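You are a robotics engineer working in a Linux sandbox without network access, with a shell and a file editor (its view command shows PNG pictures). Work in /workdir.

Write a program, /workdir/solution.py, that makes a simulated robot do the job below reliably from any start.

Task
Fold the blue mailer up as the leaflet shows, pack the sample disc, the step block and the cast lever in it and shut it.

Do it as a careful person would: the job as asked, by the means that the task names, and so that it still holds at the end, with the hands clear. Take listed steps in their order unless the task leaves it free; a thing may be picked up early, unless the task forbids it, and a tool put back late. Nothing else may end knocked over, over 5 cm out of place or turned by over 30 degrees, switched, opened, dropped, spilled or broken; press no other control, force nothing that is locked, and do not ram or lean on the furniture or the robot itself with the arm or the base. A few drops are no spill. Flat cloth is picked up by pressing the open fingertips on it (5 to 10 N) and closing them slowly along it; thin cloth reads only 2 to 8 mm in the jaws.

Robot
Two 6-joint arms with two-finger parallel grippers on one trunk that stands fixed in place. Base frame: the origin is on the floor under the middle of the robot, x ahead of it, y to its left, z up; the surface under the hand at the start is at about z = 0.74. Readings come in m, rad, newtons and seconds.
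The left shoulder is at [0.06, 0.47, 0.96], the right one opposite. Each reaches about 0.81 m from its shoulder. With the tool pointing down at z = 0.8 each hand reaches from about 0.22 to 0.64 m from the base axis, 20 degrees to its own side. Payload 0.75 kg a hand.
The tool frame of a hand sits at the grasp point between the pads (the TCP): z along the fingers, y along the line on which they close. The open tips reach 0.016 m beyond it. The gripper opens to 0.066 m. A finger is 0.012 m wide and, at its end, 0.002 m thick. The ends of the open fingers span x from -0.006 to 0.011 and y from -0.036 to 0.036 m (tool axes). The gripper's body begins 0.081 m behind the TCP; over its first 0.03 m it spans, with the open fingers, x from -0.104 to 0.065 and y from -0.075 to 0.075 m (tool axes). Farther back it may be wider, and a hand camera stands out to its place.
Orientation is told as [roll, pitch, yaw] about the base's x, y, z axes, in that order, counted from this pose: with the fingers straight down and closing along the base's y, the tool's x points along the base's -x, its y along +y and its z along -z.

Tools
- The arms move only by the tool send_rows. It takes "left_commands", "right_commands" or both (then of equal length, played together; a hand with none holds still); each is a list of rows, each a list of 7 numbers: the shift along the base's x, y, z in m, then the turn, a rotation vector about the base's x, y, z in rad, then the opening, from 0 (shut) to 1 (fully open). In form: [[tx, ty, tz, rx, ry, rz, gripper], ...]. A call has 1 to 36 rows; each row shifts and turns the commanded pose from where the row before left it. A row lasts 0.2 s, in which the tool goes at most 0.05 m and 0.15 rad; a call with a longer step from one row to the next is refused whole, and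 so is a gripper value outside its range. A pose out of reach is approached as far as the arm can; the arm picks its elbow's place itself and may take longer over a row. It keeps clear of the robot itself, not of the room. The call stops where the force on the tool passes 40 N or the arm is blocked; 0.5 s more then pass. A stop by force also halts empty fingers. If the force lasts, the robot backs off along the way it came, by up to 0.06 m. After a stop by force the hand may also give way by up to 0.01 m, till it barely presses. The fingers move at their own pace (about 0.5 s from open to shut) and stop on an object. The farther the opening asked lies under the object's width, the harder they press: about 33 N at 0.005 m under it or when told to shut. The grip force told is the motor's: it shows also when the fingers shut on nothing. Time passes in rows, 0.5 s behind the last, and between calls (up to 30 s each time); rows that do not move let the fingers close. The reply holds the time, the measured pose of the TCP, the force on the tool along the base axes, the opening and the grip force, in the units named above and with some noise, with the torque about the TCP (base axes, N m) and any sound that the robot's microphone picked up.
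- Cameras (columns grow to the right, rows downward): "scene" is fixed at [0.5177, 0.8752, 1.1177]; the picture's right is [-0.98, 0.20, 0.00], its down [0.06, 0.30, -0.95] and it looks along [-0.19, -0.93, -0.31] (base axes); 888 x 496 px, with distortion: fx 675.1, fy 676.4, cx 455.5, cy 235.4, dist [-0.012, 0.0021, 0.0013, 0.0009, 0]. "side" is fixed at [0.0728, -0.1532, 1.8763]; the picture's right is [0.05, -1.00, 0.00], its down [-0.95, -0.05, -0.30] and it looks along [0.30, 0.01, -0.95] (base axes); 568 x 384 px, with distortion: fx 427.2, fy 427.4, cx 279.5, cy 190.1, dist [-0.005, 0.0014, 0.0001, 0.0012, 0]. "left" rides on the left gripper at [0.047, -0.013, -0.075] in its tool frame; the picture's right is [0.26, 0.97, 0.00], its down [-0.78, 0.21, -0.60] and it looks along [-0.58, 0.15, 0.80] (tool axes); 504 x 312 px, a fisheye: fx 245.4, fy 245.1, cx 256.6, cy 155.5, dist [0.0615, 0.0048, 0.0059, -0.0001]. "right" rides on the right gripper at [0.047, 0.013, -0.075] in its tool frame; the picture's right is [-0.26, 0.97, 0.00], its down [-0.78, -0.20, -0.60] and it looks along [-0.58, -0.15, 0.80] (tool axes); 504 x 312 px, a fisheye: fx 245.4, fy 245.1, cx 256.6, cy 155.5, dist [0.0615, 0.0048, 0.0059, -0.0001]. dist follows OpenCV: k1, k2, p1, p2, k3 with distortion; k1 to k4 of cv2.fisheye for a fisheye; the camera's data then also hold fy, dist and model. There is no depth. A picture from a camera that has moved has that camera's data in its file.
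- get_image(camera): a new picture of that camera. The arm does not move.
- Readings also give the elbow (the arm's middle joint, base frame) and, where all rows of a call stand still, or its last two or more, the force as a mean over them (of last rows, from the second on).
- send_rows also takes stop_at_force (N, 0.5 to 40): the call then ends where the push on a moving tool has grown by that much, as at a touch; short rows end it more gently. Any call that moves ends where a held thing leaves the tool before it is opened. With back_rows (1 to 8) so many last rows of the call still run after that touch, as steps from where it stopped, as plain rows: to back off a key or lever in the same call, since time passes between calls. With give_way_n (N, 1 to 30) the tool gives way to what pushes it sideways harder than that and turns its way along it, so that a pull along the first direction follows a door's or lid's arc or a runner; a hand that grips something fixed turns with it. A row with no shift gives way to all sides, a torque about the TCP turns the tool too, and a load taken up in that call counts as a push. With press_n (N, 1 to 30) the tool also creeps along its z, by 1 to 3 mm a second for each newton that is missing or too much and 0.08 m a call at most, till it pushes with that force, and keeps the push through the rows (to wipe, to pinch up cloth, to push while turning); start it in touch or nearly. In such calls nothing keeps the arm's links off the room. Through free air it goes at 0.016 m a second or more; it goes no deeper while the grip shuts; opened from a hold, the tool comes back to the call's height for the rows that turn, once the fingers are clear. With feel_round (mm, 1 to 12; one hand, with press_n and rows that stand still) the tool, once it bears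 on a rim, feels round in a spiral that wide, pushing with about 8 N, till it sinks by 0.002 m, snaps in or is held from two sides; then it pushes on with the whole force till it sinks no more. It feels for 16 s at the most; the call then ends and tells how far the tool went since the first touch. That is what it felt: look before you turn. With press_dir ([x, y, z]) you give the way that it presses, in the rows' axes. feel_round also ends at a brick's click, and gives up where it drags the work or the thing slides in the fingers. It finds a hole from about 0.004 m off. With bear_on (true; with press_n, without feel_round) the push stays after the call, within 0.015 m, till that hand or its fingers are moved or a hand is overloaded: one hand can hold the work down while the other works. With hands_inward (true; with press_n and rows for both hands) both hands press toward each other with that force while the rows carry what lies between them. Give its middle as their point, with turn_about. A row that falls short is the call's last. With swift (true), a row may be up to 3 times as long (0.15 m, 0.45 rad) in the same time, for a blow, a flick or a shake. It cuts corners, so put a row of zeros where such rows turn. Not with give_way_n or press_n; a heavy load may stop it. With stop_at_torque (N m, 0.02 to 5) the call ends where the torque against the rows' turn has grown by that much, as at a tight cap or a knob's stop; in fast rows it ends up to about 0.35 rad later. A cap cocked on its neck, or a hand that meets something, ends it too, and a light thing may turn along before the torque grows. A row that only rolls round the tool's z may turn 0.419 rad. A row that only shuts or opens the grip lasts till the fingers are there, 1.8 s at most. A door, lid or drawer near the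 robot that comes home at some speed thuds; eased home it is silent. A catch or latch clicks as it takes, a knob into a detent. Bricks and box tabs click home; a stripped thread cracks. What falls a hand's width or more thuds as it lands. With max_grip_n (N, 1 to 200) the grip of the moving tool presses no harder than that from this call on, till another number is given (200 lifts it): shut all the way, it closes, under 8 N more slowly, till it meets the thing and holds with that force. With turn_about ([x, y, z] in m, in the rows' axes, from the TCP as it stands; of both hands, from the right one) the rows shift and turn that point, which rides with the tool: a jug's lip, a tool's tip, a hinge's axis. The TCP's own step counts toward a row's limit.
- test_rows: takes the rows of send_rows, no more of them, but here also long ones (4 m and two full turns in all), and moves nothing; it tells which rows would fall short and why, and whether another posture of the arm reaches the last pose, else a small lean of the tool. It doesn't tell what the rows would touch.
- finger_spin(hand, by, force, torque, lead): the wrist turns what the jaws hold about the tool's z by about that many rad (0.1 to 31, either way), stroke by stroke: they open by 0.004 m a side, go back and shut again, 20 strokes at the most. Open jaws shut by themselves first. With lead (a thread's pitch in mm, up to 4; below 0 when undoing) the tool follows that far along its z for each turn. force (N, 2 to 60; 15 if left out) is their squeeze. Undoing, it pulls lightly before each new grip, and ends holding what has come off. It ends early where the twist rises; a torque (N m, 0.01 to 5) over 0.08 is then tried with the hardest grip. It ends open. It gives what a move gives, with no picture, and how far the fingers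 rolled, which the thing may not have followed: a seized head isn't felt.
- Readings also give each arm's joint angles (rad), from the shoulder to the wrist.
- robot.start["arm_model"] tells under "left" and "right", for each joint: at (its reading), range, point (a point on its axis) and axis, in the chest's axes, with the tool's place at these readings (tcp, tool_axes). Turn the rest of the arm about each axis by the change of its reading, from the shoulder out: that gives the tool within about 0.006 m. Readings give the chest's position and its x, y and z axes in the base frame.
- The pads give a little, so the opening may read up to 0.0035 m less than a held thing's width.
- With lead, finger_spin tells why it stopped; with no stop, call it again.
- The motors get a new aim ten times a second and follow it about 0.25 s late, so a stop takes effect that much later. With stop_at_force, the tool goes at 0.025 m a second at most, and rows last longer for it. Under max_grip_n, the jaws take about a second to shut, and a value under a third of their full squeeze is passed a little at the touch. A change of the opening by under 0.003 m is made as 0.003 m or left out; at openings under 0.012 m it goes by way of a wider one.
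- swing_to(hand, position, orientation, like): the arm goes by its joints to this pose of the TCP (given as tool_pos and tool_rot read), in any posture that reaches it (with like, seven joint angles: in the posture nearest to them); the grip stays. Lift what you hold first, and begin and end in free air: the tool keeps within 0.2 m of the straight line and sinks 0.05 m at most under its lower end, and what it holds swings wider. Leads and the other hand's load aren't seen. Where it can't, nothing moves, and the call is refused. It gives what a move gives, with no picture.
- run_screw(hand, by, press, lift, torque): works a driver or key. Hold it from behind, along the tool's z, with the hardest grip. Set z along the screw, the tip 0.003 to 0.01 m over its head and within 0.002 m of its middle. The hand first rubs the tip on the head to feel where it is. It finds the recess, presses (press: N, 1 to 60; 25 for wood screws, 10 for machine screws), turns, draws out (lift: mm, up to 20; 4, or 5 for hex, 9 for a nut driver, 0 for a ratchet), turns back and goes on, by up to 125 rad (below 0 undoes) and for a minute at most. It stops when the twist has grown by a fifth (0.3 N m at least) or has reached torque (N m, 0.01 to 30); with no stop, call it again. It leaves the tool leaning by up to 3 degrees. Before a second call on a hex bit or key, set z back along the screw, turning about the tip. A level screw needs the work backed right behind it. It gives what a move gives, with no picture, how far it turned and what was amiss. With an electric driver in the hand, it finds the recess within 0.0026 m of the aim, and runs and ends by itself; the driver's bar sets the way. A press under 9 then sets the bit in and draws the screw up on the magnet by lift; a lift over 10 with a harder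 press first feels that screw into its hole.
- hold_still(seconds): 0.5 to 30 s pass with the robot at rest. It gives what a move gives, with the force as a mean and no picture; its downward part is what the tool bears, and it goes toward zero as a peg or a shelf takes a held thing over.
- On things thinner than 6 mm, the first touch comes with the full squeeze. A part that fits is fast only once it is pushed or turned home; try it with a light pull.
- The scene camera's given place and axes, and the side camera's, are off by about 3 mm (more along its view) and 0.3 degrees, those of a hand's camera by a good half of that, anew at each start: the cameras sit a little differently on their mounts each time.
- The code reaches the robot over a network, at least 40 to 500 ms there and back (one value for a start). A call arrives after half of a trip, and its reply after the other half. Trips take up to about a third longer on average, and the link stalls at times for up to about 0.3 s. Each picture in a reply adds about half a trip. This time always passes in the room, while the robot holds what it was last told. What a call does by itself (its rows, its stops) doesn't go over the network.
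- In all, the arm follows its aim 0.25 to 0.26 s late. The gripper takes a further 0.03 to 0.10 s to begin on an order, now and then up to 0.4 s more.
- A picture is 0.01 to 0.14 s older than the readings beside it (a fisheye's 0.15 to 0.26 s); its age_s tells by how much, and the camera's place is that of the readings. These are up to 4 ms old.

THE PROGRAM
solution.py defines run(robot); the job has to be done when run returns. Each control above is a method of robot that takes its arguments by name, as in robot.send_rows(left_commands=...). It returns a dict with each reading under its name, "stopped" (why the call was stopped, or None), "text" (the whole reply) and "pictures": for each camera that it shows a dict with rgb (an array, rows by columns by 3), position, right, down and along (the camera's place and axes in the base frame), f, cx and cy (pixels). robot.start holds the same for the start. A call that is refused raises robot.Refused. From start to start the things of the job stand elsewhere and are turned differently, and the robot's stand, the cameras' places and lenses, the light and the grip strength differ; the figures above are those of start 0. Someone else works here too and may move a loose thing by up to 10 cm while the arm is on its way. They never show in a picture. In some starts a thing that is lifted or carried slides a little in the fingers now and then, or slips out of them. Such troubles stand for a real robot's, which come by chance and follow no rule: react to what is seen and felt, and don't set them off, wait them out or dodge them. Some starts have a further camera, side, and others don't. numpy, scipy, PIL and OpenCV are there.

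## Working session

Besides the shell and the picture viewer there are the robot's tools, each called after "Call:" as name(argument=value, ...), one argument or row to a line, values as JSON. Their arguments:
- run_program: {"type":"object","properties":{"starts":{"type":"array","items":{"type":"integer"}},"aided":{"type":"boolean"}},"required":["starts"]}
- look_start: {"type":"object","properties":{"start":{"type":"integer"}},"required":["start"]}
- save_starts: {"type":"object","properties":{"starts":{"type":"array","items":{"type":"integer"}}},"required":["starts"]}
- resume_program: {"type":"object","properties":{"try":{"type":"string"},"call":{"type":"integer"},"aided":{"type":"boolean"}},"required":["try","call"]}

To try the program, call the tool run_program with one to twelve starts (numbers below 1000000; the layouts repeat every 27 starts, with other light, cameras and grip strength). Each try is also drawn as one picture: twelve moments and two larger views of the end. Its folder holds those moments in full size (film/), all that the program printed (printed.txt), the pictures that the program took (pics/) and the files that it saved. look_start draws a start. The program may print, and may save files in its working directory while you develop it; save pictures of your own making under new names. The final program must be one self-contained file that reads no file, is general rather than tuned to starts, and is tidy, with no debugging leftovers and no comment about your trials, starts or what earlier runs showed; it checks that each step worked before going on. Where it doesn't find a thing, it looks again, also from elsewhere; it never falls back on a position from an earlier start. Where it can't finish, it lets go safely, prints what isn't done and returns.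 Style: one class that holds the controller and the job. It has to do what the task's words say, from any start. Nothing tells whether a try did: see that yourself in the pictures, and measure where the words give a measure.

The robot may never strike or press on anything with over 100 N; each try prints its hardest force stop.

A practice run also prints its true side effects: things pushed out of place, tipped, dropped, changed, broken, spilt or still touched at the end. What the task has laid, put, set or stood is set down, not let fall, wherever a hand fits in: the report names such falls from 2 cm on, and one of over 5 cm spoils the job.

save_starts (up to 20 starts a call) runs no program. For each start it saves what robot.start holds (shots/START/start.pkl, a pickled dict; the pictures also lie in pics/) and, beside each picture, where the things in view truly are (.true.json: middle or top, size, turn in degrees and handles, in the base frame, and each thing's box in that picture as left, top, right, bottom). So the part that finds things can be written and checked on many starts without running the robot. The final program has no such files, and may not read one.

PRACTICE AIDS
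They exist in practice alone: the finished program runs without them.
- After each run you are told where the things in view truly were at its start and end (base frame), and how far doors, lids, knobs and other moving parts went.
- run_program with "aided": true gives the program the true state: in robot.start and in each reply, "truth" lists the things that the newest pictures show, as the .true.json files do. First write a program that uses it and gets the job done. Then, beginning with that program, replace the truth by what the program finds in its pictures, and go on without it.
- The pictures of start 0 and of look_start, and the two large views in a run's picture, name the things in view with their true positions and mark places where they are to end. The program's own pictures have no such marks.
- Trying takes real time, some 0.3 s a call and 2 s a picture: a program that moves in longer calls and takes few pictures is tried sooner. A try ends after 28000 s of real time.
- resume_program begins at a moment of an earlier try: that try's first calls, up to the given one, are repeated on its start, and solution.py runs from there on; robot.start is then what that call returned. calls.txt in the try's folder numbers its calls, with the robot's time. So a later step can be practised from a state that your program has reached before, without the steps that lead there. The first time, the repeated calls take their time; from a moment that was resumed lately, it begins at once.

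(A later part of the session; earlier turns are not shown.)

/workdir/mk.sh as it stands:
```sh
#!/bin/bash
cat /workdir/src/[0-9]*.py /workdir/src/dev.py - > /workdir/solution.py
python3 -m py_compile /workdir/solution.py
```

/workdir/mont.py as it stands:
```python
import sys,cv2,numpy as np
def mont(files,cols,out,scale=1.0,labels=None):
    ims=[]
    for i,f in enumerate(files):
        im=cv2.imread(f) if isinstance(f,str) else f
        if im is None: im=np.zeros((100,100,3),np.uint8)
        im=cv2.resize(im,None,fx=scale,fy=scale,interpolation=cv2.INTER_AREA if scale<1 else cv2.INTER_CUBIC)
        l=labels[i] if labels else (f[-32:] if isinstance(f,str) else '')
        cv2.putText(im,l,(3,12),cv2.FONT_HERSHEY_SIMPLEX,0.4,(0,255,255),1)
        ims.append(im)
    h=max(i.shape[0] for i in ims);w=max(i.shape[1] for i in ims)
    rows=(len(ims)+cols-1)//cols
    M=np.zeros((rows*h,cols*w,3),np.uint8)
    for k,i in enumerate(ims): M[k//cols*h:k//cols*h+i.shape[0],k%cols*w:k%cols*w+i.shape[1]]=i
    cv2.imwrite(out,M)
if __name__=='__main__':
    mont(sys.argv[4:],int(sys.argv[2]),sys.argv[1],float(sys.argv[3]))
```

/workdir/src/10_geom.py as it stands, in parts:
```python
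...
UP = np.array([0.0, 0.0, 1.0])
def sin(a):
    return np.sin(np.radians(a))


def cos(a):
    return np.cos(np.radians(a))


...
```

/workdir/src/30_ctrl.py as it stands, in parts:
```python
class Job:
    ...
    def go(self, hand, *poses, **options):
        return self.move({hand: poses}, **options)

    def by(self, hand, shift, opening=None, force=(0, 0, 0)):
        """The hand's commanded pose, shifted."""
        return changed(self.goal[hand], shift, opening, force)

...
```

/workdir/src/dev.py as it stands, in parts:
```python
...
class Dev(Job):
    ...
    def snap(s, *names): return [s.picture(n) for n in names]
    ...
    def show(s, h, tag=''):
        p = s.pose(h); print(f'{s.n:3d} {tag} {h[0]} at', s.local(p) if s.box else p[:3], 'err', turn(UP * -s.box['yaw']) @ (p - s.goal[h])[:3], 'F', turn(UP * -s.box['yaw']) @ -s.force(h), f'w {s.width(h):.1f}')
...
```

```bash
cd /workdir; cat src/50_fold.py src/dev.py
```

```text
    # --------------------------------------------------------------------------- folding

    def spot(self, panel, u, v, angles=(), depth=0.0):
        """Box frame place of the blank's point (u, v), and its panel's axes, with some creases at other angles."""
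        Rs, ts = panel_frames({**self.box, **dict(angles), "x": 0, "y": 0, "yaw": 0})
        R, t = Rs[NAMES.index(panel)], ts[NAMES.index(panel)]
        return R @ [u, v, depth] + t - UP * TABLE, R

    def lower_finger(self, pose):
        """The pose shifted so that the lower of the open fingertips is where their middle was."""
        across = attitude(pose)[:, 1]
        return changed(pose, across * np.sign(across[2]) * (pose[6] / 2 + 1), force=pose[7:])

    def hold(self, hand, x, y, toward, tilt, spin, force=11.0, above=100.0):
        """Press the base on the table with the shut fingertips."""
        pose = self.room(hand, x, y, 12, toward, tilt, spin)
        self.go(hand, changed(pose, UP * above), pose)
        self.settle(hand)
        self.land(hand)
        self.go(hand, self.by(hand, 0, force=UP * -force))

    def lean(self, hand, toward, tilt, spin):
        """Lean the hand that holds the base about its fingertips."""
        self.go(hand, self.room(hand, *self.local(self.goal[hand]), toward, tilt, spin, 0, UP * self.goal[hand][9]))

    def push(self, hand, poses, **options):
        """Take a hand through poses while the other, which holds the base, braces against it."""
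        held = self.goal[OTHER[hand]]
        braces = [changed(held, force=(*-0.6 * pose[7:9], held[9])) for pose in poses]
        return self.move({hand: poses, OTHER[hand]: braces}, **options)

    def pry(self, hand, panel, u, v, spin, bends, thrust):
        """Crease up panels that lie on the table, by the grip of one fingertip on the edge at (u, v)."""
        out = np.cross(UP, PANELS[panel].axis)
        first = next(iter(bends))
        crease = self.spot(first, *np.where(out[:2], PANELS[first].point[:2], (u, v)))[0]

        def at(share, beyond=0.0, force=0.0):
            point = self.spot(panel, *(u, v) + out[:2] * beyond, {name: share * a for name, a in bends.items()})[0]
            along = unit(crease - point)
            lift = min(1.0, 0.3 + 3 * share) * 300 / np.linalg.norm(crease - point)
            force = force * along + (force > 0) * lift * np.cross(along, PANELS[panel].axis)
            return self.lower_finger(self.room(hand, *point, heading(-out), 35 - 8 * share, spin, JAWS, force))

        self.go(hand, changed(at(0, 5), UP * 70), changed(at(0, 5), UP * 5))
        self.settle(hand)
        self.land(hand)
        self.show(hand, 'table')
        inward = turn(UP * self.box["yaw"]) @ -out
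        way = unit(np.cross(UP, self.goal[hand][:3] - [60, 470 * SIDE[hand], 0]))
        way *= np.sign(way @ inward)
        self.go(hand, self.by(hand, 0, force=UP * -7), self.by(hand, way * 7 / (way @ inward), force=way * 7 - UP * 7), speed=25)
        self.show(hand, 'slid')
        self.rebase(hand, way * 7 - UP * 7)
        slip = self.goal[hand][:3] - at(0)[:3]
        print('   slip', turn(UP * -self.box["yaw"]) @ slip, at(.5,0,thrust)[7:])
        poses = [self.by(hand, 0, force=inward * thrust - UP * 5)]
        poses += [changed(pose, slip, force=pose[7:]) for pose in (at(share, -1, thrust) for share in np.linspace(0, 1, 12) ** 1.3)]
        self.push(hand, poses, speed=100)
        self.show(hand, 'lift'); self.angles(); self.show(OTHER[hand])
        self.push(hand, [changed(at(0.9, 25), slip), changed(at(0.3, 35), slip)])

    def release(self, *hands):
        """Lift the hands straight out of the mailer and take them home."""
        self.move({hand: [self.by(hand, UP * 8), self.by(hand, UP * max(20, TABLE + 130 - self.goal[hand][2])),
                          self.home(hand)] for hand in hands})
        for hand in hands:
            self.restart(hand, JAWS)

    def on_grip(self, hand, angle=90.0, up=0.0, opening=0.0, press=0.0, roll=0.0):
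        """The jaws astride the wall that self.grip names; roll lifts the mailer's left side."""
        wall, along, lean, spin = self.grip
        if wall == "front":
            point = self.spot("front", -108, along, {"front": angle})[0]
        else:
            point = np.array([along, 95.0 * SIDE[wall], 40.0])
        lean = np.add(lean, [90 - angle, roll])
        return self.room(hand, *turn([roll, 0, 0]) @ point + UP * up, heading(lean), np.linalg.norm(lean), spin,
                         opening, UP * -press)

    def take(self, hand, *grip):
        """Grip a wall from above and set it square."""
        self.grip = grip
        angle = self.box["front"] if grip[0] == "front" else 90.0
        self.go(hand, self.on_grip(hand, angle, 100, 45), self.on_grip(hand, angle, 42, 45))
        self.settle(hand)
        self.go(hand, self.on_grip(hand, angle, 0, 45))
        self.settle(hand)
        self.go(hand, self.on_grip(hand, angle), rest=2)
        self.go(hand, self.on_grip(hand))
        self.box["front"] = 90.0

    def leave(self, hand):
        self.go(hand, self.on_grip(hand), *[self.on_grip(hand, opening=40)] * 3, self.on_grip(hand, 90, 100, 40))

    def carry(self, hand, *places):
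        """Slide the mailer by the gripped wall through places (x, y, yaw)."""
        angle = 76.0 if self.grip[0] == "front" else 90.0
        poses = [self.on_grip(hand, angle, 2)]
        for place in places:
            start = np.array([self.box[key] for key in ("x", "y", "yaw")])
            for share in np.linspace(0, 1, 2 + int(abs(place[2] - start[2]) / 12))[1:]:
                self.box.update(zip(("x", "y", "yaw"), start + share * (place - start)))
                poses.append(self.on_grip(hand, angle, 2))
        self.go(hand, *poses, self.on_grip(hand), speed=100)
        self.settle(hand)

    def on_wall(self, hand, wall, radius, v, angle, tilt=45.0, force=0.0, thrust=0.0):
        """The shut fingertips on the outside of the front or back wall."""
        e = 1 if wall == "back" else -1
        point, R = self.spot(wall, e * (61.5 + radius), v, {wall: angle}, -2.5)
        return self.room(hand, *np.maximum(point, [-np.inf, -np.inf, 4]), 90 + 90 * e, tilt, -90, 0,
                         R @ [-e * thrust, 0, force])

    def set_wall(self, hand, wall, v, angle=156.0):
        """Lay a wall nearly flat on the base and keep it there, so that it springs back to square."""
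        at = lambda angle, tilt, force: self.on_wall(hand, wall, 62 if wall == "back" else 57, v, angle, tilt, force, 0.35 * force)
        self.push(hand, [at(a, 45, 3) for a in np.linspace(self.box[wall], 120, 5)]
                  + [at(135, 38, 5), at(angle - 8, 35, 8), at(angle, 35, 11)], speed=70)
        self.call("hold_still", seconds=18)
        self.show(hand); self.show(OTHER[hand]); self.snap('scene'); self.angles('max')
        self.push(hand, [at(a, 45, 0) for a in (130, 110, 90, 70, 50)], speed=90)

    def spatula(self, hand, point, toward, spin, force=(0, 0, 0)):
        """The open jaws leaning far over, with the lower fingertip at point."""
        return self.lower_finger(self.room(hand, *point[:2], max(point[2], 5), toward, 58, spin, JAWS, force))

    def raise_front_wall(self):
        self.hold("left", 20, 30, 180, 35, -90, 14)
        self.look()
        self.pry("right", "front", -130.7, 25, -90, {"front": 54}, 10)
        self.look()
        self.go("right", self.on_wall("right", "front", 95, 30, 5), self.on_wall("right", "front", 56, 30, self.box["front"] - 12))
        self.set_wall("right", "front", 30)
        self.release(*HANDS)

    def raise_back_wall(self):
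        def under_wing(angle, out=0.0, force=0.0):
            point, R = self.spot("right wing", 214 + 0.95 * out, -113 - 0.33 * out, {"back": angle, "lid": 0}, -3)
            return self.spatula("left", point, 161, -109, R @ UP * force)

        self.take("right", "front", 40, (0, 0), 90)
        self.go("left", changed(under_wing(0, 50), UP * 60), changed(under_wing(0, 45), UP * 6))
        self.settle("left")
        self.go("right", self.on_grip("right", 88, 42, roll=-8), speed=80)
        self.settle("right")
        self.go("left", under_wing(0))
        self.settle("left")
        self.go("right", self.on_grip("right", 90, 2), speed=60)
        self.settle("right")
        self.leave("right")
        self.hold("right", -15, 0, 0, 10, 180, 12, 60)
        self.look()
        self.push("left", [under_wing(a, 0, 1.5) for a in range(6, 97, 10)], speed=120)
        self.angles('pass 1')
        self.push("left", [under_wing(a) for a in (80, 60, 40, 20)] + [under_wing(10, 70)])
        self.go("right", self.by("right", UP * 8))
        self.hold("right", -38, 0, 0, 4, 180, 12, 0)
        self.look()
        start = self.box["back"] - 12
        at = lambda radius, angle, force=0.0: self.on_wall("left", "back", radius, 0, angle, 48, force)
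        self.go("left", changed(under_wing(10, 140), 0, 0), at(300, start), at(236, start))
        self.push("left", [at(236, a, 0.5) for a in np.linspace(start, 90, 7)] + [at(140, 92), at(62, 92, 2)], speed=120)
        self.look()
        self.lean("right", 0, 33, 180)
        self.set_wall("left", "back", 0)
        self.go("left", self.room("left", 200, 0, 60, 180, 45, -90))
        self.lean("right", 0, 4, 180)
        self.release(*HANDS)

    def fold_ear(self, hand, end, most=152.0):
        """Swing an ear well past square, so that it springs back to about square."""
        s, ear = SIDE[hand], f"{hand} {end} ear"

        def at(angle, force=0.0, shift=(0, 0, 0)):
            if end == "back":
                point, R = self.spot(ear, 85, 136 * s, {ear: angle}, np.interp(angle, (0, 70), (-12, -4)))
                lean = (np.interp(angle, (40, 150), (-90, -66)) * s, 55, 180)
            else:
                point, R = self.spot(ear, -102, 136 * s, {ear: angle}, np.interp(angle, (0, 70), (-12, -5)))
                lean = (np.interp(angle, (40, 150), (-90, -115)) * s, np.interp(angle, (0, 100), (12, 24)), 90 * s)
            return self.room(hand, *point + shift, *lean, 0, R @ UP * force)

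        start = min(self.box[ear], 0) - 8
        behind = np.array([18.0 if end == "back" else -16.0, 4.0 * s, 0.0])
        away = behind + ((0, 50 * s, 15) if end == "back" else (10, 15 * s, 45))
        self.go(hand, changed(at(start, 0, away + [0, 35 * s, 0]), UP * 70), at(start, 0, away), at(start, 0, behind))
        self.settle(hand)
        self.show(hand, ear)
        self.go(hand, *[at(angle, 2) for angle in np.linspace(start + 10, most, 9)], speed=100)
        self.call("hold_still", seconds=8)
        self.show(hand, ear); self.show(OTHER[hand]); self.snap('scene'); self.angles('max')
        self.go(hand, *[at(angle) for angle in (120, 90, 65)], at(65, 0, (0, 50 * s, 30)), at(65, 0, (0, 90 * s, 90)))
        self.box[ear] = 95.0

    def break_side(self, hand):
        """Get under the side panels and swing them up once, which breaks the outer wall's crease."""
        s, holder, outer = SIDE[hand], OTHER[hand], f"{hand} outer"

        def under(angle, out=0.0, force=0.0):
            point, R = self.spot(f"{hand} inner", -8, (222 + out) * s, {outer: angle}, -3)
            return self.spatula(hand, point, -90 * s, 180, R @ UP * force)

        self.go(hand, changed(under(0, 55), UP * 70), changed(under(0, 45), UP * 6))
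        self.settle(hand)
        self.go(holder, self.on_grip(holder, 90, 20, roll=4.5 * s), speed=60)
        self.settle(holder)
        self.snap('scene'); self.angles('lifted')
        self.go(hand, under(0))
        self.settle(hand)
        self.go(holder, self.on_grip(holder), self.on_grip(holder, press=7), speed=60)
        self.look()
        self.go(hand, *[under(a, 0, 1.5) for a in np.linspace(8, 86, 8)], speed=120, rest=3)
        self.show(hand); self.snap('scene'); self.angles('max')
        self.go(hand, *[under(a) for a in (70, 50, 30)], under(25, 50))
        self.box[outer] = 40.0

    def roll_side(self, hand):
        """Raise the outer wall, then fold the inner wall over the ears between the jaws until it clicks in."""
        s = SIDE[hand]

        def at(outer, roll, radius):
            angles = {f"{hand} outer": outer, f"{hand} top": min(roll, 90), f"{hand} inner": max(roll - 90, 0)}
            point, R = self.spot(f"{hand} inner", -14, (174.1 + radius) * s, angles, -2.0)
            across = 100.5 - s * point[1]
            tilt = np.interp(roll, (55, 90, 150), (55, 40, -5))
            opening = min(JAWS, across / cos(tilt)) if roll > 55 else JAWS if outer > 60 else max(point[2] - 25, 0)
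            middle = point + min(opening, JAWS) / 2 * np.array([0, s * cos(tilt), -sin(tilt)])
            lean = np.array([10.0, -s * tilt])
            return self.room(hand, *middle, heading(lean), np.linalg.norm(lean), -5 * s * tilt / 55, min(opening, JAWS),
                             R @ UP * 2 * (roll < 60))

        start = np.clip(self.box[f"{hand} outer"] - 16, 12, 40)
        self.go(hand, at(start, 0, 110), at(start, 0, 50))
        self.settle(hand)
        self.go(hand, *[at(a, 0, r) for a, r in zip(np.linspace(start, 90, 6), np.linspace(50, 42, 6))], speed=100)
        self.go(hand, *[at(90, a, np.interp(a, (90, 160), (42, 66))) for a in range(10, 161, 15)], speed=60)
        self.show(hand); self.snap('side'); self.angles('low')
        self.go(hand, at(90, 180, 61), changed(at(90, 180, 61), 0, 0), speed=20, rest=4)
        self.show(hand); self.snap('side'); self.angles('shut')
        self.go(hand, self.by(hand, 0, 13), self.by(hand, 0, 16), rest=2)
        self.go(hand, self.by(hand, 0, 30), rest=2)
        self.grip = (hand, -14, (10, 0), 0)
        self.go(hand, self.on_grip(hand, opening=30))
        self.box.update({f"{hand} outer": 90, f"{hand} top": 82, f"{hand} inner": 98, f"{hand} front ear": 90, f"{hand} back ear": 90})

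    def press_side(self, hand):
        """Press on the top of a rolled wall, which drives its tabs into their slots."""
        s = SIDE[hand]
        at = lambda z, spin, opening, force=0.0: self.room(hand, -10, 94 * s, z, 0, 4, spin, opening, UP * -force)
        self.go(hand, at(100, 0, 30), at(100, 90 * s, 30), at(80, 90 * s, 30))
        self.settle(hand)
        self.show(hand)
        self.land(hand)
        for f in (8, 14, 20):
            self.go(hand, self.by(hand, 0, force=UP * -f), rest=2)
            self.show(hand); self.snap('side'); self.angles(f)
        self.go(hand, at(110, 90 * s, 30))

# ======================================================================== development only
import pickle, os, time
np.set_printoptions(precision=1, suppress=True, linewidth=200)
TRUE = {'front': 'front wall', 'back': 'back wall', 'lid': 'lid', 'tuck': 'tuck flap'}
for _h in HANDS:
    TRUE.update({f'{_h} {a}': f'{_h} {b}' for a, b in (('outer', 'outer wall'), ('top', 'wall top'), ('inner', 'inner wall'), ('back ear', 'back ear'), ('front ear', 'front ear'), ('wing', 'lid wing'))})
def short(k): return k if ' ' not in k else ''.join(w[0] for w in k.split()).upper()
def truebox(T, old=None, since=-1):
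    m = T['blue mailer']; st = dict(old or dict.fromkeys(NAMES[1:], 0.)); st.update(x=m['centre'][0]*1000, y=m['centre'][1]*1000, yaw=wrap(m['yaw']+90.))
    for k, n in TRUE.items():
        if n in T and T[n].get('n', 0) >= since: st[k] = T[n]['now']
    return st
def boxtext(b): return f"({b['x']:.0f},{b['y']:.0f},{b['yaw']:.1f}) " + ' '.join(f'{short(k)}={b[k]:.0f}' for k in NAMES[1:] if abs(b[k]) > 1.4)
class Dev(Job):
    def __init__(s, robot, resume=None):
        s.n = 0; s.truth = {}; s.log = {}; s.mem = {}
        if resume:
            st = pickle.load(open(f'/workdir/runs/{resume[0]}/state.pkl', 'rb'))
            s.__dict__.update(pickle.loads(st[resume[1]])); s.robot = robot; s.log = {k: v for k, v in st.items() if k <= s.n}
            s.goal = {h: np.r_[g, 0, 0, 0][:10] for h, g in s.goal.items()}
            old = {h: s.read(h)[0] for h in HANDS}; s.reading.update({k: v for k, v in robot.start.items() if k != 'pictures'}); s.note(robot.start)
            print('resumed; hands differ by', *[s.read(h)[0] - old[h] for h in HANDS])
        else:
            Job.__init__(s, robot); s.note(robot.start)
    def note(s, r):
        for t in r.get('truth', []): s.truth[t['name'].replace('blue mailer ', '')] = dict(t, n=s.n)
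        s.reading.pop('truth', None)
    def save(s):
        s.log[s.n] = pickle.dumps({k: v for k, v in s.__dict__.items() if k not in ('robot', 'log')}); pickle.dump(s.log, open('state.pkl', 'wb'))
    def call(s, name, **kw):
        r = Job.call(s, name, **kw); s.n += 1; s.note(r); s.save()
        if name != 'get_image':
            extra = [l for l in r['text'].split('\n') if not l.startswith(('t:', 'left_', 'right_', 'chest', 'left joints', 'right joints', 'stops so far', 'truth'))]
            if extra: print('   #', s.n, [e[:200] for e in extra])
        return r
    def picture(s, name):
        cam = Job.picture(s, name); cv2.imwrite(f'p{s.n:03d}_{name}.png', cam.rgb[..., ::-1])
        pickle.dump(({k: v for k, v in vars(cam).items() if k not in ('rgb', 'light', 'blue', 'dark')}, s.offsets, s.mounts, s.box, s.truth, s.reading), open(f'p{s.n:03d}_{name}.pkl', 'wb'))
        return cam
    def move(s, *a, **k):
        r = Job.move(s, *a, **k); s.save(); return r
    def mark(s, tag):
        s.save(); print('==== MARK', tag, s.n, 't', s.reading['t'])
    def snap(s, *names): return [s.picture(n) for n in names]
    def look(s, *names): n = s.n; s.snap('scene', 'side', *names); s.box = truebox(s.truth, s.box, n + 1); print(f'{s.n:3d} look', boxtext(s.box))
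    def cheat(s): s.box = truebox(s.truth, s.box)
    def show(s, h, tag=''):
        p = s.pose(h); print(f'{s.n:3d} {tag} {h[0]} at', s.local(p) if s.box else p[:3], 'err', turn(UP * -s.box['yaw']) @ (p - s.goal[h])[:3], 'F', turn(UP * -s.box['yaw']) @ -s.force(h), f'w {s.width(h):.1f}')
    def angles(s, tag=''):
        if 'blue mailer' in s.truth: print(f'{s.n:3d} {tag} TRUE', boxtext(truebox(s.truth, None, s.n - 1)), 'tilt', s.truth['blue mailer']['tilt'])
def qof(h,p,R):
    A=joint_axes(h,p,R); S,E,W=A[0][1],A[2][1],A[3][1]; n,f,m,z=A[1][0],A[3][0],A[4][0],A[5][0]; u=np.degrees(np.arccos((E-S)[2]/306))*np.sign((E-S)[:2]@(W-S)[:2])
    return np.array([heading(W-S),u,-np.degrees(np.arcsin(f[2]))-u,np.degrees(np.arctan2(np.cross(n,m)@f,n@m)),np.degrees(np.arccos(f@z)),np.degrees(np.arctan2(np.cross(m,R[:,1])@z,m@R[:,1]))])
```

```bash
cd /workdir; for r in 058 060 061 062 063 064; do echo "== $r"; cut -c1-230 runs/${r}_start20/printed.txt | tail -22; done; cat dev/all.py; ls dev
```

```text
== 058
276 110 TRUE (354,4,-9.0) front=88 back=87 lid=-18 LO=90 LT=97 LI=15 LBE=93 LFE=97 RBE=-22 RFE=-17 tilt 0
277  l at [-5.8 78.3 25.6] err [ 2.2  3.2 -2.4] F [ 1.8 -1.8 -2.5] w 54.8
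278 130 TRUE (354,3,-9.0) front=88 back=87 lid=-18 LO=90 LT=98 LI=33 LBE=92 LFE=93 RBE=-22 RFE=-17 tilt 0
279  l at [-7.  83.2 14.4] err [ 1.   2.6 -2.2] F [ 1.7 -0.6 -2. ] w 41.4
280 150 TRUE (354,3,-9.0) front=88 back=87 lid=-18 LO=90 LT=98 LI=52 LBE=91 LFE=92 RBE=-22 RFE=-17 tilt 0
281  l at [-6.8 87.4 11.6] err [ 1.2  2.3 -2.6] F [ 2.3 -0.  -2.2] w 32.4
282 160 TRUE (354,3,-9.0) front=88 back=87 lid=-18 LO=89 LT=98 LI=62 LBE=90 LFE=91 RBE=-22 RFE=-17 tilt 0
283  l at [-7.9 88.  12.5] err [ 0.1 -1.9 -0.3] F [ 1.3  1.6 -3. ] w 25.8
284 170 TRUE (354,3,-9.0) front=88 back=87 lid=-18 LO=89 LT=93 LI=70 LBE=90 LFE=90 RBE=-22 RFE=-17 tilt 0
285  l at [-7.8 91.9 14.1] err [ 0.2 -3.   1.9] F [ 2.2  0.1 -6. ] w 18.0
286 180 TRUE (354,3,-9.0) front=88 back=86 lid=-18 LO=89 LT=76 LI=95 LBE=90 LFE=90 RBE=-22 RFE=-17 tilt 0
287  l at [-6.6 95.8 12.3] err [1.4 0.9 0.2] F [ 0.6 -1.  -2.7] w 8.4
288 shut TRUE (354,2,-9.0) front=88 back=86 lid=-18 LO=90 LT=79 LI=101 LBE=90 LFE=90 RBE=-22 RFE=-17 tilt 0
   # 289 ['heard: click, click']
289  l at [-6.2 97.2 11. ] err [ 1.8  2.2 -1.2] F [-0.8  0.7 -1.4] w 13.6
290 13 TRUE (354,2,-9.0) front=88 back=88 lid=-18 LO=90 LT=80 LI=99 LBE=90 LFE=90 RBE=-22 RFE=-17 tilt 0
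291  l at [-5.5 97.6 10.5] err [ 2.5  2.7 -1.6] F [-0.3  1.  -1.3] w 16.6
292 16 TRUE (354,2,-9.0) front=88 back=88 lid=-18 LO=90 LT=80 LI=99 LBE=90 LFE=90 RBE=-22 RFE=-17 tilt 0
293  l at [-5.3 98.6 10.5] err [ 2.7  3.6 -1.7] F [ 0.4 -0.  -0.4] w 24.6
294 25 TRUE (354,2,-9.0) front=88 back=88 lid=-18 LO=90 LT=80 LI=99 LBE=90 LFE=90 RBE=-22 RFE=-17 tilt 0
296 look TRUE (354,2,-9.0) front=88 back=88 lid=-19 LO=90 LT=80 LI=99 LBE=90 LFE=90 RBE=-22 RFE=-17 tilt 0
==== MARK rolled 296 t 493.1
== 060
resumed; hands differ by [ 1.   1.3 -0.1] [ 0.3 -0.1  0.1]
341  r at [-15.2 -84.1   8.8] err [-1.2 -0.4 -1.6] F [ 1.4 -0.2 -2.1] w 34.2
342 low TRUE (361,-4,14.0) front=90 LO=90 LT=81 LI=99 LBE=90 LFE=90 RO=90 RT=99 RI=62 RBE=92 RFE=93 tilt 0
343  r at [-14.2 -95.1  10. ] err [-0.2 -0.2  0.2] F [-3.  -4.2 -2. ] w 8.8
344 shut TRUE (361,-4,14.0) front=90 LO=90 LT=82 LI=99 LBE=90 LFE=90 RO=90 RT=69 RI=112 RBE=90 RFE=90 tilt 0
350 look (361,-4,14.0) front=90 back=88 lid=-19 LO=90 LT=82 LI=98 LBE=90 LFE=90 RO=90 RT=70 RI=108 RBE=90 RFE=90
==== MARK rolled 350 t 590.5
== 061
resumed; hands differ by [ 0.1 -0.  -0.1] [-1.1 -0.1 -0.2]
354  r at [ -9.6 -92.7  79.1] err [ 0.4  1.3 -0.9] F [-3.2 -3.1  1.4] w 29.8
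358  r at [ -8.5 -93.3  76.4] err [ 0.1  0.1 -0.1] F [  0.4   0.5 -14.3] w 30.0
359 8 TRUE (361,-4,14.0) LO=90 LT=82 LI=98 LBE=90 LFE=90 RO=90 RT=70 RI=107 RBE=90 RFE=90 tilt 0
360  r at [ -8.5 -93.4  76.3] err [ 0.1  0.  -0.2] F [  3.    1.8 -18.7] w 29.8
361 14 TRUE (361,-4,14.0) LO=90 LT=82 LI=98 LBE=90 LFE=90 RO=90 RT=70 RI=107 RBE=90 RFE=90 tilt 0
362  r at [ -8.6 -93.7  76.2] err [ 0.  -0.3 -0.3] F [  0.7   0.7 -27. ] w 29.6
363 20 TRUE (361,-4,14.0) LO=90 LT=82 LI=98 LBE=90 LFE=90 RO=90 RT=70 RI=106 RBE=90 RFE=90 tilt 0
367 look (361,-4,14.0) front=90 back=88 lid=-19 LO=90 LT=82 LI=98 LBE=90 LFE=90 RO=90 RT=70 RI=107 RBE=90 RFE=90
373 look (361,-4,14.0) front=90 back=88 lid=-19 LO=90 LT=82 LI=97 LBE=90 LFE=90 RO=90 RT=70 RI=107 RBE=90 RFE=90
==== MARK built 373 t 615.5
== 062
resumed; hands differ by [ 0.2 -0.   0. ] [-0.8 -0.2 -0.4]
349  TRUE (361,-4,14.0) front=90 LO=90 LT=82 LI=98 LBE=90 LFE=90 RO=90 RT=70 RI=108 RBE=90 RFE=90 tilt 0
352  r at [-13.9 -94.9   9.9] err [ 0.1  0.1 -1.1] F [ 2.4  2.1 -3.7] w 8.6
353 4 TRUE (361,-4,14.0) front=90 LO=90 LT=82 LI=98 LBE=90 LFE=90 RO=90 RT=70 RI=110 RBE=90 RFE=90 tilt 0
356 eased TRUE (361,-4,14.0) front=90 LO=90 LT=82 LI=98 LBE=90 LFE=90 RO=90 RT=69 RI=110 RBE=90 RFE=90 tilt 0
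361  r at [-13.3 -95.1  10.7] err [ 0.7 -0.1 -0.3] F [-1.  -1.8  2.1] w 10.2
362 8 TRUE (361,-5,14.0) front=90 LO=90 LT=83 LI=98 LBE=90 LFE=90 RO=90 RT=70 RI=110 RBE=90 RFE=90 tilt 0
365 eased TRUE (361,-5,14.0) front=90 LO=90 LT=83 LI=98 LBE=90 LFE=90 RO=90 RT=69 RI=110 RBE=90 RFE=90 tilt 0
369  r at [-13.9 -95.3  10.2] err [ 0.1 -0.3 -0.8] F [ 0.8  2.3 -5.3] w 8.4
370 0 TRUE (361,-4,14.0) front=90 LO=90 LT=83 LI=97 LBE=90 LFE=90 RO=90 RT=70 RI=110 RBE=90 RFE=90 tilt 0
373 eased TRUE (361,-4,14.0) front=90 LO=90 LT=83 LI=97 LBE=90 LFE=90 RO=90 RT=69 RI=109 RBE=90 RFE=90 tilt 0
377  r at [ -9.4 -94.5  79.6] err [ 0.6 -0.5 -0.4] F [-4.2 -3.3  0.5] w 30.4
381  r at [-10.1 -95.4  76.4] err [ 0.3  0.1 -0.1] F [  2.    0.3 -12. ] w 30.6
382 8 TRUE (361,-5,14.0) LO=90 LT=83 LI=97 LBE=90 LFE=90 RO=90 RT=70 RI=109 RBE=90 RFE=90 tilt 0
383  r at [-10.1 -95.3  76.2] err [ 0.3  0.2 -0.3] F [  0.2   1.4 -21.9] w 30.4
384 14 TRUE (361,-4,14.0) LO=90 LT=83 LI=97 LBE=90 LFE=90 RO=90 RT=70 RI=108 RBE=90 RFE=90 tilt 0
385  r at [-10.1 -95.5  76.2] err [ 0.2 -0.  -0.3] F [  0.8   0.1 -27. ] w 30.4
386 20 TRUE (361,-4,14.0) LO=90 LT=83 LI=97 LBE=90 LFE=90 RO=90 RT=70 RI=108 RBE=90 RFE=90 tilt 0
393 look (361,-5,14.0) front=90 back=88 lid=-19 LO=90 LT=83 LI=96 LBE=90 LFE=90 RO=90 RT=70 RI=108 RBE=90 RFE=90
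==== MARK built 393 t 641.7
== 063
resumed; hands differ by [-0.4  0.1 -0.2] [-0.5 -0.2  0.1]
== 064
resumed; hands differ by [-0.3 -0.  -0.1] [-0.2 -0.3  0. ]
import glob,sys
exec(''.join(open(f).read() for f in sorted(glob.glob('/workdir/src/[0-9]*.py'))+['/workdir/src/dev.py','/workdir/dev/tools.py']))
all.py
avg.npy
avg.py
cal.pkl
g.py
lib.py
model.py
tools.py
```

```bash
cd /workdir; cat dev/tools.py; python3 - <<'EOF'
import pickle,glob,numpy as np
for r,h in (('058','left'),('059','right'),('060','right'),('062','right')):
    for f in sorted(glob.glob(f'runs/{r}_start20/p*_side.pkl')):
        T=pickle.load(open(f,'rb'))[4]
        o,t,i=[T[f'{h} {k}']['now'] for k in ('outer wall','wall top','inner wall')]
        if i<50: continue
        d=lambda a:np.array([np.cos(np.radians(a)),np.sin(np.radians(a))])
        p=np.array([98.3,1.4])+68.9*d(o)+6.9*d(o+t); q=p+70*d(o+t+i)
        print(r,f[-13:-9],o,t,i,'tab',q.round(2),[T[f'{h} {k}']['now'] for k in ('front ear','back ear')],T['front wall']['now'],T['back wall']['now'])
print(T[f'{h} inner wall']); print(T[f'{h} wall top']); print(T['blue mailer'])
EOF
```

```text
sys.path.insert(0,'/workdir')
from mont import mont
import json
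def loadp(f):
    """-> job-like object, raw camera"""
    d,off,mounts,box,truth,reading=pickle.load(open(f,'rb')); rgb=cv2.imread(f[:-4]+'.png')[...,::-1].copy()
    cam=make_camera(dict(rgb=rgb,right=[1,0,0],down=[0,1,0],along=[0,0,1],position=[0,0,0],f=1,cx=0,cy=0)); vars(cam).update(d)
    j=Dev.__new__(Dev); j.offsets,j.mounts,j.box,j.truth,j.reading=off,mounts,box,truth,reading; j.n=0
    return j,cam
def overlay(box,cam,scale=2):
    e=visible_edges(panel_frames(box),cam); im=cv2.resize(cam.rgb[...,::-1],None,fx=scale,fy=scale,interpolation=cv2.INTER_CUBIC)
    if e is not None:
        for q in e.pixels: cv2.circle(im,tuple(int(round((v+.5)*scale-.5)) for v in q),1,(0,0,255),-1)
    return im
def joints(h,pose):
    R=attitude(pose); A=joint_axes(h,pose[:3],R); S,E,W=A[0][1],A[2][1],A[3][1]; n,f,m,z=A[1][0],A[3][0],A[4][0],A[5][0]
    return dict(reach=np.linalg.norm(W-S),upper=np.degrees(np.arccos((E-S)[2]/306)),r1=np.degrees(np.arctan2(np.cross(n,m)@f,n@m)),pitch=np.degrees(np.arccos(f@z)),r2=np.degrees(np.arctan2(np.cross(m,R[:,1])@z,m@R[:,1])))
def pieces(h,pose):
    def bx(x0,x1,y0,y1,z0,z1): return np.array([(x,y,z) for x in(x0,x1) for y in(y0,y1) for z in(z0,z1)],float)
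    G={}; a=pose[6]/2
    for s in(1,-1):
        G['f%+d'%s]=np.array([(x,s*(a+y),z) for z,xs,ys in((16,(-1,10),(0,1.5)),(-30,(-20,22),(2,21)),(-50,(-26,27),(3,26)),(-76,(-20,20),(5,25))) for x in xs for y in ys],float)
    c=-13*SIDE[h]
    G.update(rail=bx(-30,20,-76,76,-101,-77),motor=bx(-40,14,-30,30,-135,-100),wrist=bx(-25,25,-35,35,-225,-135),d405=bx(-106,-40,-24,24,-132,-90),fish=bx(20,62,c-11,c+11,-100,-74))
    R=attitude(pose); G={k:(v-TIP)@R.T+pose[:3] for k,v in G.items()}
    A=joint_axes(h,pose[:3],R)
    for k,(p,q) in dict(fore=(A[2][1],A[3][1]),upper=(A[0][1],A[2][1])).items():
        u=unit(q-p); v=unit(np.cross(u,A[1][0])); G[k]=np.array([e+28*i*v+28*j*A[1][0] for e in(p,q) for i in(1,-1) for j in(1,-1)])
    return G
def solids(box):
    Rs,ts=panel_frames(box)
    return {n:np.concatenate([np.c_[p.corners,np.full(len(p.corners),z)] for z in(HALF,-HALF)])@R.T+t for (n,p),R,t in zip(PANELS.items(),Rs,ts)}
PLAT=np.array([(x,y,z) for x in(-300,180) for y in(-650,650) for z in(770,830)],float)
TAB=np.array([(x,y,z) for x in(100,900) for y in(-650,650) for z in(700,740)],float)
from scipy.optimize import nnls
def gap(A,B):
    c=A.mean(0); M=(A[:,None]-B[None]).reshape(-1,3)
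    if len(M)>400: 
        from scipy.spatial import ConvexHull
        M=M[ConvexHull(M).vertices]
    w,_=nnls(np.r_[M.T,np.full((1,len(M)),1e4)],[0,0,0,1e4],maxiter=2000); d=np.linalg.norm(w@M)
    if d>.05: return d
    from scipy.spatial import ConvexHull
    return ConvexHull(M).equations[:,3].max()
def check(box,poses,lim=12,skip=()):
    S=solids(box) if box else {}; S.update(plat=PLAT,table=TAB); G={h:pieces(h,p) for h,p in poses.items()}; out=[]
    def near(A,B): return (np.maximum(A.min(0)-B.max(0),B.min(0)-A.max(0))<lim).all()
    for h in G:
        j=joints(h,poses[h]); out.append(f"[{h[0]} R{j['reach']:.0f} u{j['upper']:.0f} r{j['r1']:.0f} p{j['pitch']:.0f} r{j['r2']:.0f}]")
        others=dict(S)
        if h=='left' and 'right' in G: others.update({'R.'+k:v for k,v in G['right'].items()})
        for k,A in G[h].items():
            for n,B in others.items():
                if n in skip or (k=='upper' and n=='plat') or not near(A,B): continue
                g=gap(A,B)
                if g<lim: out.append(f'{k}/{short(n)}:{g:.0f}')
    return ' '.join(out)
def draw(box,poses,az=200,el=30,centre=None,scale=1.,size=(420,520)):
    from scipy.spatial import ConvexHull
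    v=-np.array([cos(el)*cos(az),cos(el)*sin(az),sin(el)]); r=unit(np.cross(v,UP)); d=np.cross(v,r); c=np.array([box['x'],box['y'],820]) if centre is None else centre
    items=[(V,(200,130,60)) for V in solids(box).values()]+[(V,(90,90,90) if h=='left' else (70,110,70)) for h,p in poses.items() for V in pieces(h,p).values()]+[(PLAT,(50,50,50))]
    H,W=size; Z=np.full(size,1e9); im=np.full((H,W,3),(150,190,215),np.uint8); yy,xx=np.mgrid[:H,:W]
    for V,col in items:
        Q=np.c_[(V-c)@r*scale+W/2,(V-c)@d*scale+H/2,(V-c)@v]; hull=ConvexHull(Q)
        for s,e in zip(hull.simplices,hull.equations):
            if e[2]>-1e-3: continue
            m=np.zeros(size,np.uint8); cv2.fillConvexPoly(m,np.round(Q[s,:2]*16).astype(np.int32),1,shift=4); z=np.clip(-(e[0]*xx+e[1]*yy+e[3])/e[2],Q[s,2].min(),Q[s,2].max())
            k=(m>0)&(z<Z); Z[k]=z[k]; im[k]=np.clip(np.array(col)*(.55+.6*abs(e[:3]@unit([.4,.6,.7]))),0,255)
    return im
def job(x,y,yaw,**ang):
    j=Dev.__new__(Dev); j.box=dict.fromkeys(NAMES[1:],0.); j.box.update(x=x,y=y,yaw=yaw); m={short(k):k for k in NAMES}; j.box.update({m[k]:v for k,v in ang.items()}); return j
def qof(h,p,R):
    A=joint_axes(h,p,R); S,E,W=A[0][1],A[2][1],A[3][1]; n,f,m,z=A[1][0],A[3][0],A[4][0],A[5][0]; u=np.degrees(np.arccos((E-S)[2]/306))*np.sign((E-S)[:2]@(W-S)[:2])
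    return np.array([heading(W-S),u,-np.degrees(np.arcsin(f[2]))-u,np.degrees(np.arctan2(np.cross(n,m)@f,n@m)),np.degrees(np.arccos(f@z)),np.degrees(np.arctan2(np.cross(m,R[:,1])@z,m@R[:,1]))])
def states(run):
    st=pickle.load(open(f'/workdir/runs/{run}/state.pkl','rb')); out={}
    for n in st: j=Dev.__new__(Dev); j.__dict__.update(pickle.loads(st[n])); out[n]=j
    return out
def clear(box,poses,skip=(),lim=25,only=None):
    """smallest gap (and who), worst joint margin"""
    S=solids(box) if box else {}; S.update(plat=PLAT,table=TAB); G={h:pieces(h,p) for h,p in poses.items()}; best=(lim,''); jm=(99,'')
    for h in G:
        if only and h!=only: continue
        j=joints(h,poses[h]); jm=min(jm,((606-j['reach'])/3,h[0]+'R'),(81-j['upper'],h[0]+'u'),(j['pitch']-20,h[0]+'p'),(175-abs(j['r2']),h[0]+'r2'),(170-abs(j['r1']),h[0]+'r1'))
        others=dict(S)
        if OTHER[h] in G: others.update({'O.'+k:v for k,v in G[OTHER[h]].items()})
        for k,A in G[h].items():
            for n,B in others.items():
                if (k[:2] in('f+','f-') and n in skip) or (k=='upper' and n=='plat') or not (np.maximum(A.min(0)-B.max(0),B.min(0)-A.max(0))<best[0]).all(): continue
                best=min(best,(gap(A,B),f'{k}/{short(n)}'))
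    return best,jm
def gaps(box,poses,only,lim=15):
    S=solids(box) if box else {}; S.update(plat=PLAT,table=TAB); G={h:pieces(h,p) for h,p in poses.items()}; out={}
    others=dict(S)
    if OTHER[only] in G: others.update({'O.'+k:v for k,v in G[OTHER[only]].items()})
    for k,A in G[only].items():
        for n,B in others.items():
            if (k=='upper' and n=='plat') or not (np.maximum(A.min(0)-B.max(0),B.min(0)-A.max(0))<lim).all(): continue
            g=gap(A,B)
            if g<lim: out[('f' if k[:2] in('f+','f-') else k)+'/'+short(n)]=min(g,out.get(('f' if k[:2] in('f+','f-') else k)+'/'+short(n),99))
    return out
class Dry(Dev):
    """runs steps without a robot and reports clearances; self.hook(j,hand,pose) may update the box"""
    def __init__(s,x,y,yaw,**ang):
        s.box=job(x,y,yaw,**ang).box; s.goal={h:s.home(h) for h in HANDS}; s.n=0; s.truth={}; s.hook=None; s.lim=15; s.parts={}
    def move(s,paths,**o):
        for k in range(max(map(len,paths.values()))):
            tg={h:np.array(p[min(k,len(p)-1)],float) for h,p in paths.items()}; st=dict(s.goal)
            n=max(1,int(max(np.linalg.norm((tg[h]-st[h])[:3])/15+np.linalg.norm((tg[h]-st[h])[3:6])/10 for h in tg)))
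            for h in tg:
                if np.abs(tg[h]-st[h])[:7].max()<.5: continue
                worst={}; J=[]
                for i in range(1,n+1):
                    P={**st,**{g:st[g]+(tg[g]-st[g])*i/n for g in tg}}
                    if s.hook: s.hook(s,h,P[h])
                    for kk,g in gaps(s.box,P,h,s.lim).items(): worst[kk]=min(g,worst.get(kk,99))
                    q=joints(h,P[h]); J.append([q['reach'],q['upper'],abs(q['r1']),-q['pitch'],abs(q['r2'])])
                J=np.max(J,0); bad=''.join(f' !{a}{abs(v):.0f}' for a,v,l in zip(('R','u','r1:','p','r2:'),J,(598,78,165,-24,168)) if v>l)
                print(h[0],np.round(s.local(tg[h])).astype(int),bad,' '.join(f'{a}:{g:.0f}' for a,g in worst.items()))
            s.goal.update(tg)
        return True
    def settle(s,*a,**k): pass
    def land(s,*a,**k): return True
    def call(s,*a,**k): return {}
    def show(s,*a): pass
    def snap(s,*a): pass
    def angles(s,*a): pass
    def look(s,*a,**k): pass
    def restart(s,*a): pass
    def pose(s,h): return s.goal[h]
    def width(s,h): return 2.0
class Probe(Dry):
    """silent: worst joint margin and hand-hand / platform gap over the key poses"""
    def __init__(s,*a,**k): Dry.__init__(s,*a,**k); s.jm=(99,''); s.cl=(30,''); s.tag=''
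    def move(s,paths,**o):
        for k in range(max(map(len,paths.values()))):
            old=dict(s.goal); s.goal.update({h:np.array(p[min(k,len(p)-1)],float) for h,p in paths.items()})
            for h in paths:
                j=joints(h,s.goal[h]); t=s.tag+h[0]
                s.jm=min(s.jm,((606-j['reach'])/3,t+'R'),(81-j['upper'],t+'u'),(j['pitch']-20,t+'p'),(178-abs(j['r2']),t+'r2'),(170-abs(j['r1']),t+'r1'))
                for kk,g in gaps(None,s.goal,h,s.cl[0]).items():
                    if 'table' not in kk: s.cl=min(s.cl,(g,t+':'+kk))
        return True
    def text(s): return 'joint %.0f %s  gap %.0f %s'%(*s.jm,*s.cl)
059 p346 89.0 88.8 74.3 tab [71.09  3.94] [89.5, 89.5] 90.2 88.5
060 p342 90.0 98.6 62.0 tab [68.23  3.24] [92.6, 92.0] 90.3 88.5
060 p344 90.3 68.6 111.5 tab [91.99  2.78] [89.8, 89.8] 90.3 88.5
060 p349 89.8 69.6 107.6 tab [88.42  2.82] [89.6, 89.6] 90.2 88.5
062 p349 89.8 69.6 107.6 tab [88.42  2.82] [89.6, 89.6] 90.2 88.5
062 p353 90.0 69.9 110.2 tab [91.94  2.67] [89.6, 89.6] 90.2 88.5
062 p356 89.9 69.3 109.5 tab [90.38  2.77] [89.6, 89.6] 90.2 88.5
062 p362 89.9 70.3 109.6 tab [91.68  2.64] [89.6, 89.6] 90.2 88.5
062 p365 89.9 69.3 109.5 tab [90.38  2.77] [89.6, 89.6] 90.2 88.5
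062 p370 90.0 69.5 110.5 tab [91.84  2.72] [89.6, 89.6] 90.2 88.5
062 p373 89.9 69.4 109.2 tab [90.13  2.76] [89.6, 89.6] 90.2 88.5
062 p382 89.9 69.7 108.6 tab [89.75  2.74] [89.6, 89.6] 90.2 88.5
062 p384 89.9 69.9 108.4 tab [89.75  2.72] [89.6, 89.6] 90.2 88.5
062 p386 89.9 70.1 108.1 tab [89.62  2.7 ] [89.6, 89.6] 90.2 88.5
062 p391 89.8 69.6 108.5 tab [89.52  2.77] [89.6, 89.6] 90.2 88.5
{'name': 'blue mailer right inner wall', 'centre': [0.383, -0.093, 0.779], 'handles': [[0.383, -0.092, 0.753]], 'moves': 'turns', 'axis': [-0.97, -0.24, 0.0], 'pivot': [0.383, -0.094, 0.813], 'now': 108.5, 'shut_open': [90.0, 0.0], 'n': 391}
{'name': 'blue mailer right wall top', 'centre': [0.384, -0.097, 0.812], 'moves': 'turns', 'axis': [-0.97, -0.24, 0.0], 'pivot': [0.385, -0.1, 0.811], 'now': 69.6, 'shut_open': [90.0, 0.0], 'n': 391}
{'name': 'blue mailer', 'centre': [0.361, -0.005, 0.741], 'size': [0.196, 0.123, 0.003], 'yaw': -76.0, 'tilt': 0, 'foot_top_z': [0.74, 0.743], 'n': 391}
```

```bash
cd /workdir; python3 - <<'EOF'
import pickle,glob,numpy as np
d=lambda a:np.array([np.cos(np.radians(a)),np.sin(np.radians(a))])
for r,h in (('058','left'),('062','left')):
    st=pickle.load(open(f'runs/{r}_start20/state.pkl','rb')); last=None
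    for n in sorted(st):
        if n<280: continue
        T=pickle.loads(st[n])['truth']
        o,t,i=[T[f'{h} {k}']['now'] for k in ('outer wall','wall top','inner wall')]
        if i<50 or (o,t,i)==last or (r=='062' and n<297): continue
        last=(o,t,i)
        p=np.array([98.3,1.4])+68.9*d(o)+6.9*d(o+t); q=p+70*d(o+t+i)
        print(r,n,o,t,i,'tab',q.round(2),[T[f'{h} {k}']['now'] for k in ('front ear','back ear')],T['front wall']['now'],T['back wall']['now'])
EOF
ls runs/058_start20 runs/062_start20 runs/064_start20| head -80; grep -n "heard" -r runs/0[56]*/printed.txt
```

```text
058 280 89.5 98.3 52.5 tab [57.38  8.56] [91.6, 91.1] 88.2 86.6
058 281 89.4 98.2 61.9 tab [67.67  3.82] [90.7, 90.2] 88.2 86.6
058 282 89.4 98.2 62.1 tab [67.9   3.73] [90.7, 90.1] 88.2 86.6
058 283 89.2 94.4 68.7 tab [71.09  3.17] [89.5, 89.5] 88.2 86.6
058 284 89.2 93.1 70.4 tab [71.55  3.18] [89.5, 89.5] 88.2 86.6
058 285 89.2 76.3 94.6 tab [80.55  3.06] [89.5, 89.5] 88.2 86.5
058 286 89.3 76.1 95.1 tab [80.91  2.99] [89.5, 89.5] 88.2 86.5
058 287 89.7 79.4 100.9 tab [91.89  1.6 ] [89.5, 89.5] 87.8 86.3
058 289 89.7 80.3 99.1 tab [90.77  1.51] [89.5, 89.5] 87.8 87.5
058 291 89.7 80.4 99.0 tab [90.76  1.49] [89.5, 89.5] 87.9 87.6
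058 295 89.7 80.4 98.9 tab [90.64  1.5 ] [89.5, 89.5] 88.0 87.7
062 297 89.7 80.4 99.0 tab [90.76  1.49] [89.5, 89.5] 88.0 87.6
062 299 89.7 80.8 99.5 tab [91.86  1.44] [89.6, 89.5] 88.1 87.8
062 301 90.0 80.8 99.5 tab [91.86  1.4 ] [89.6, 89.6] 88.1 87.8
062 302 89.9 80.8 99.5 tab [91.86  1.42] [89.6, 89.6] 88.1 87.8
062 305 89.7 80.8 99.5 tab [91.86  1.44] [89.6, 89.6] 88.1 87.8
062 308 89.8 80.8 99.5 tab [91.86  1.43] [89.6, 89.6] 90.4 87.9
062 309 89.8 80.9 99.5 tab [91.98  1.42] [89.6, 89.6] 90.4 87.9
062 315 89.8 80.9 99.4 tab [91.85  1.41] [89.6, 89.6] 90.3 87.9
062 327 89.7 80.9 99.4 tab [91.85  1.43] [89.6, 89.6] 90.3 88.4
062 330 90.0 80.9 99.4 tab [91.85  1.39] [89.6, 89.6] 90.3 88.4
062 332 90.3 81.0 99.4 tab [91.97  1.35] [89.8, 89.9] 90.3 88.4
062 334 90.0 81.0 99.4 tab [91.97  1.38] [89.6, 89.6] 90.3 88.5
062 337 90.1 81.0 99.4 tab [91.97  1.37] [89.6, 89.6] 90.3 88.5
062 338 90.3 81.4 98.9 tab [91.84  1.3 ] [89.9, 89.9] 90.3 88.5
062 343 90.2 81.8 98.6 tab [91.96  1.26] [89.7, 89.7] 90.3 88.5
062 345 90.0 81.9 98.4 tab [91.84  1.27] [89.6, 89.6] 90.3 88.5
062 350 90.0 82.0 98.3 tab [91.83  1.26] [89.6, 89.6] 90.2 88.5
062 352 90.1 82.4 98.0 tab [91.95  1.2 ] [89.7, 89.7] 90.2 88.5
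062 356 90.2 82.4 98.0 tab [91.95  1.19] [89.7, 89.7] 90.2 88.5
062 361 90.0 82.8 97.6 tab [91.94  1.17] [89.6, 89.6] 90.2 88.5
062 369 90.1 83.0 97.4 tab [91.94  1.13] [89.7, 89.7] 90.2 88.5
062 376 90.2 83.0 97.4 tab [91.94  1.12] [89.7, 89.7] 90.2 88.5
062 381 90.1 83.0 97.4 tab [91.94  1.13] [89.7, 89.7] 90.2 88.5
062 385 90.1 83.0 97.3 tab [91.82  1.13] [89.7, 89.7] 90.2 88.5
062 387 90.2 83.0 97.3 tab [91.82  1.12] [89.8, 89.8] 90.2 88.5
062 388 89.6 83.0 96.3 tab [90.59  1.2 ] [89.7, 89.8] 90.2 88.5
runs/058_start20:
calls.txt
film
film.png
p270_scene.pkl
p270_scene.png
p274_scene.pkl
p274_scene.png
p276_scene.pkl
p276_scene.png
p278_scene.pkl
p278_scene.png
p280_scene.pkl
p280_scene.png
p282_scene.pkl
p282_scene.png
p284_scene.pkl
p284_scene.png
p286_scene.pkl
p286_scene.png
p288_scene.pkl
p288_scene.png
p290_scene.pkl
p290_scene.png
p292_scene.pkl
p292_scene.png
p294_scene.pkl
p294_scene.png
p296_scene.pkl
p296_scene.png
pics
printed.txt
solution.py
state.pkl

runs/062_start20:
calls.txt
film
film.png
p349_side.pkl
p349_side.png
p353_side.pkl
p353_side.png
p356_side.pkl
p356_side.png
p362_side.pkl
p362_side.png
p365_side.pkl
p365_side.png
p370_side.pkl
p370_side.png
p373_side.pkl
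p373_side.png
p382_side.pkl
p382_side.png
p384_side.pkl
p384_side.png
p386_side.pkl
p386_side.png
p390_scene.pkl
p390_scene.png
p391_side.pkl
p391_side.png
p392_left.pkl
p392_left.png
p393_right.pkl
p393_right.png
pics
printed.txt
solution.py
state.pkl

runs/064_start20:
calls.txt
film
film.png
p397_right.pkl
p397_right.png
p400_left.pkl
p400_left.png
runs/058_start20/printed.txt:20:   # 289 ['heard: click, click']
```

```bash
cd /workdir; cat >> src/dev.py <<'EOF'
def tabtext(j, h):
    d = lambda a: np.array([cos(a), sin(a)]); o, t, i = [j.truth[f'{h} {k}']['now'] for k in ('outer wall', 'wall top', 'inner wall')]
    q = np.array([98.3, 1.4]) + 68.9 * d(o) + 6.9 * d(o + t) + 70 * d(o + t + i); return f'{o} {t} {i} tab {q[0]:.2f} {q[1]:.2f}'
EOF
./mk.sh <<'EOF'
def run(robot):
    j=Dev(robot,('060_start20',344)); h='right'
    for f in (6,12,18,24,30):
        j.go(h,j.by(h,0,force=UP*-f),rest=2); j.show(h,f); j.snap('side'); print(tabtext(j,h))
    j.go(h,j.by(h,0,13),rest=2); j.show(h); j.snap('side'); print(tabtext(j,h))
    j.go(h,j.by(h,0,30),rest=2); j.show(h); j.snap('side'); print(tabtext(j,h))
EOF
```

```text
(no output)
```

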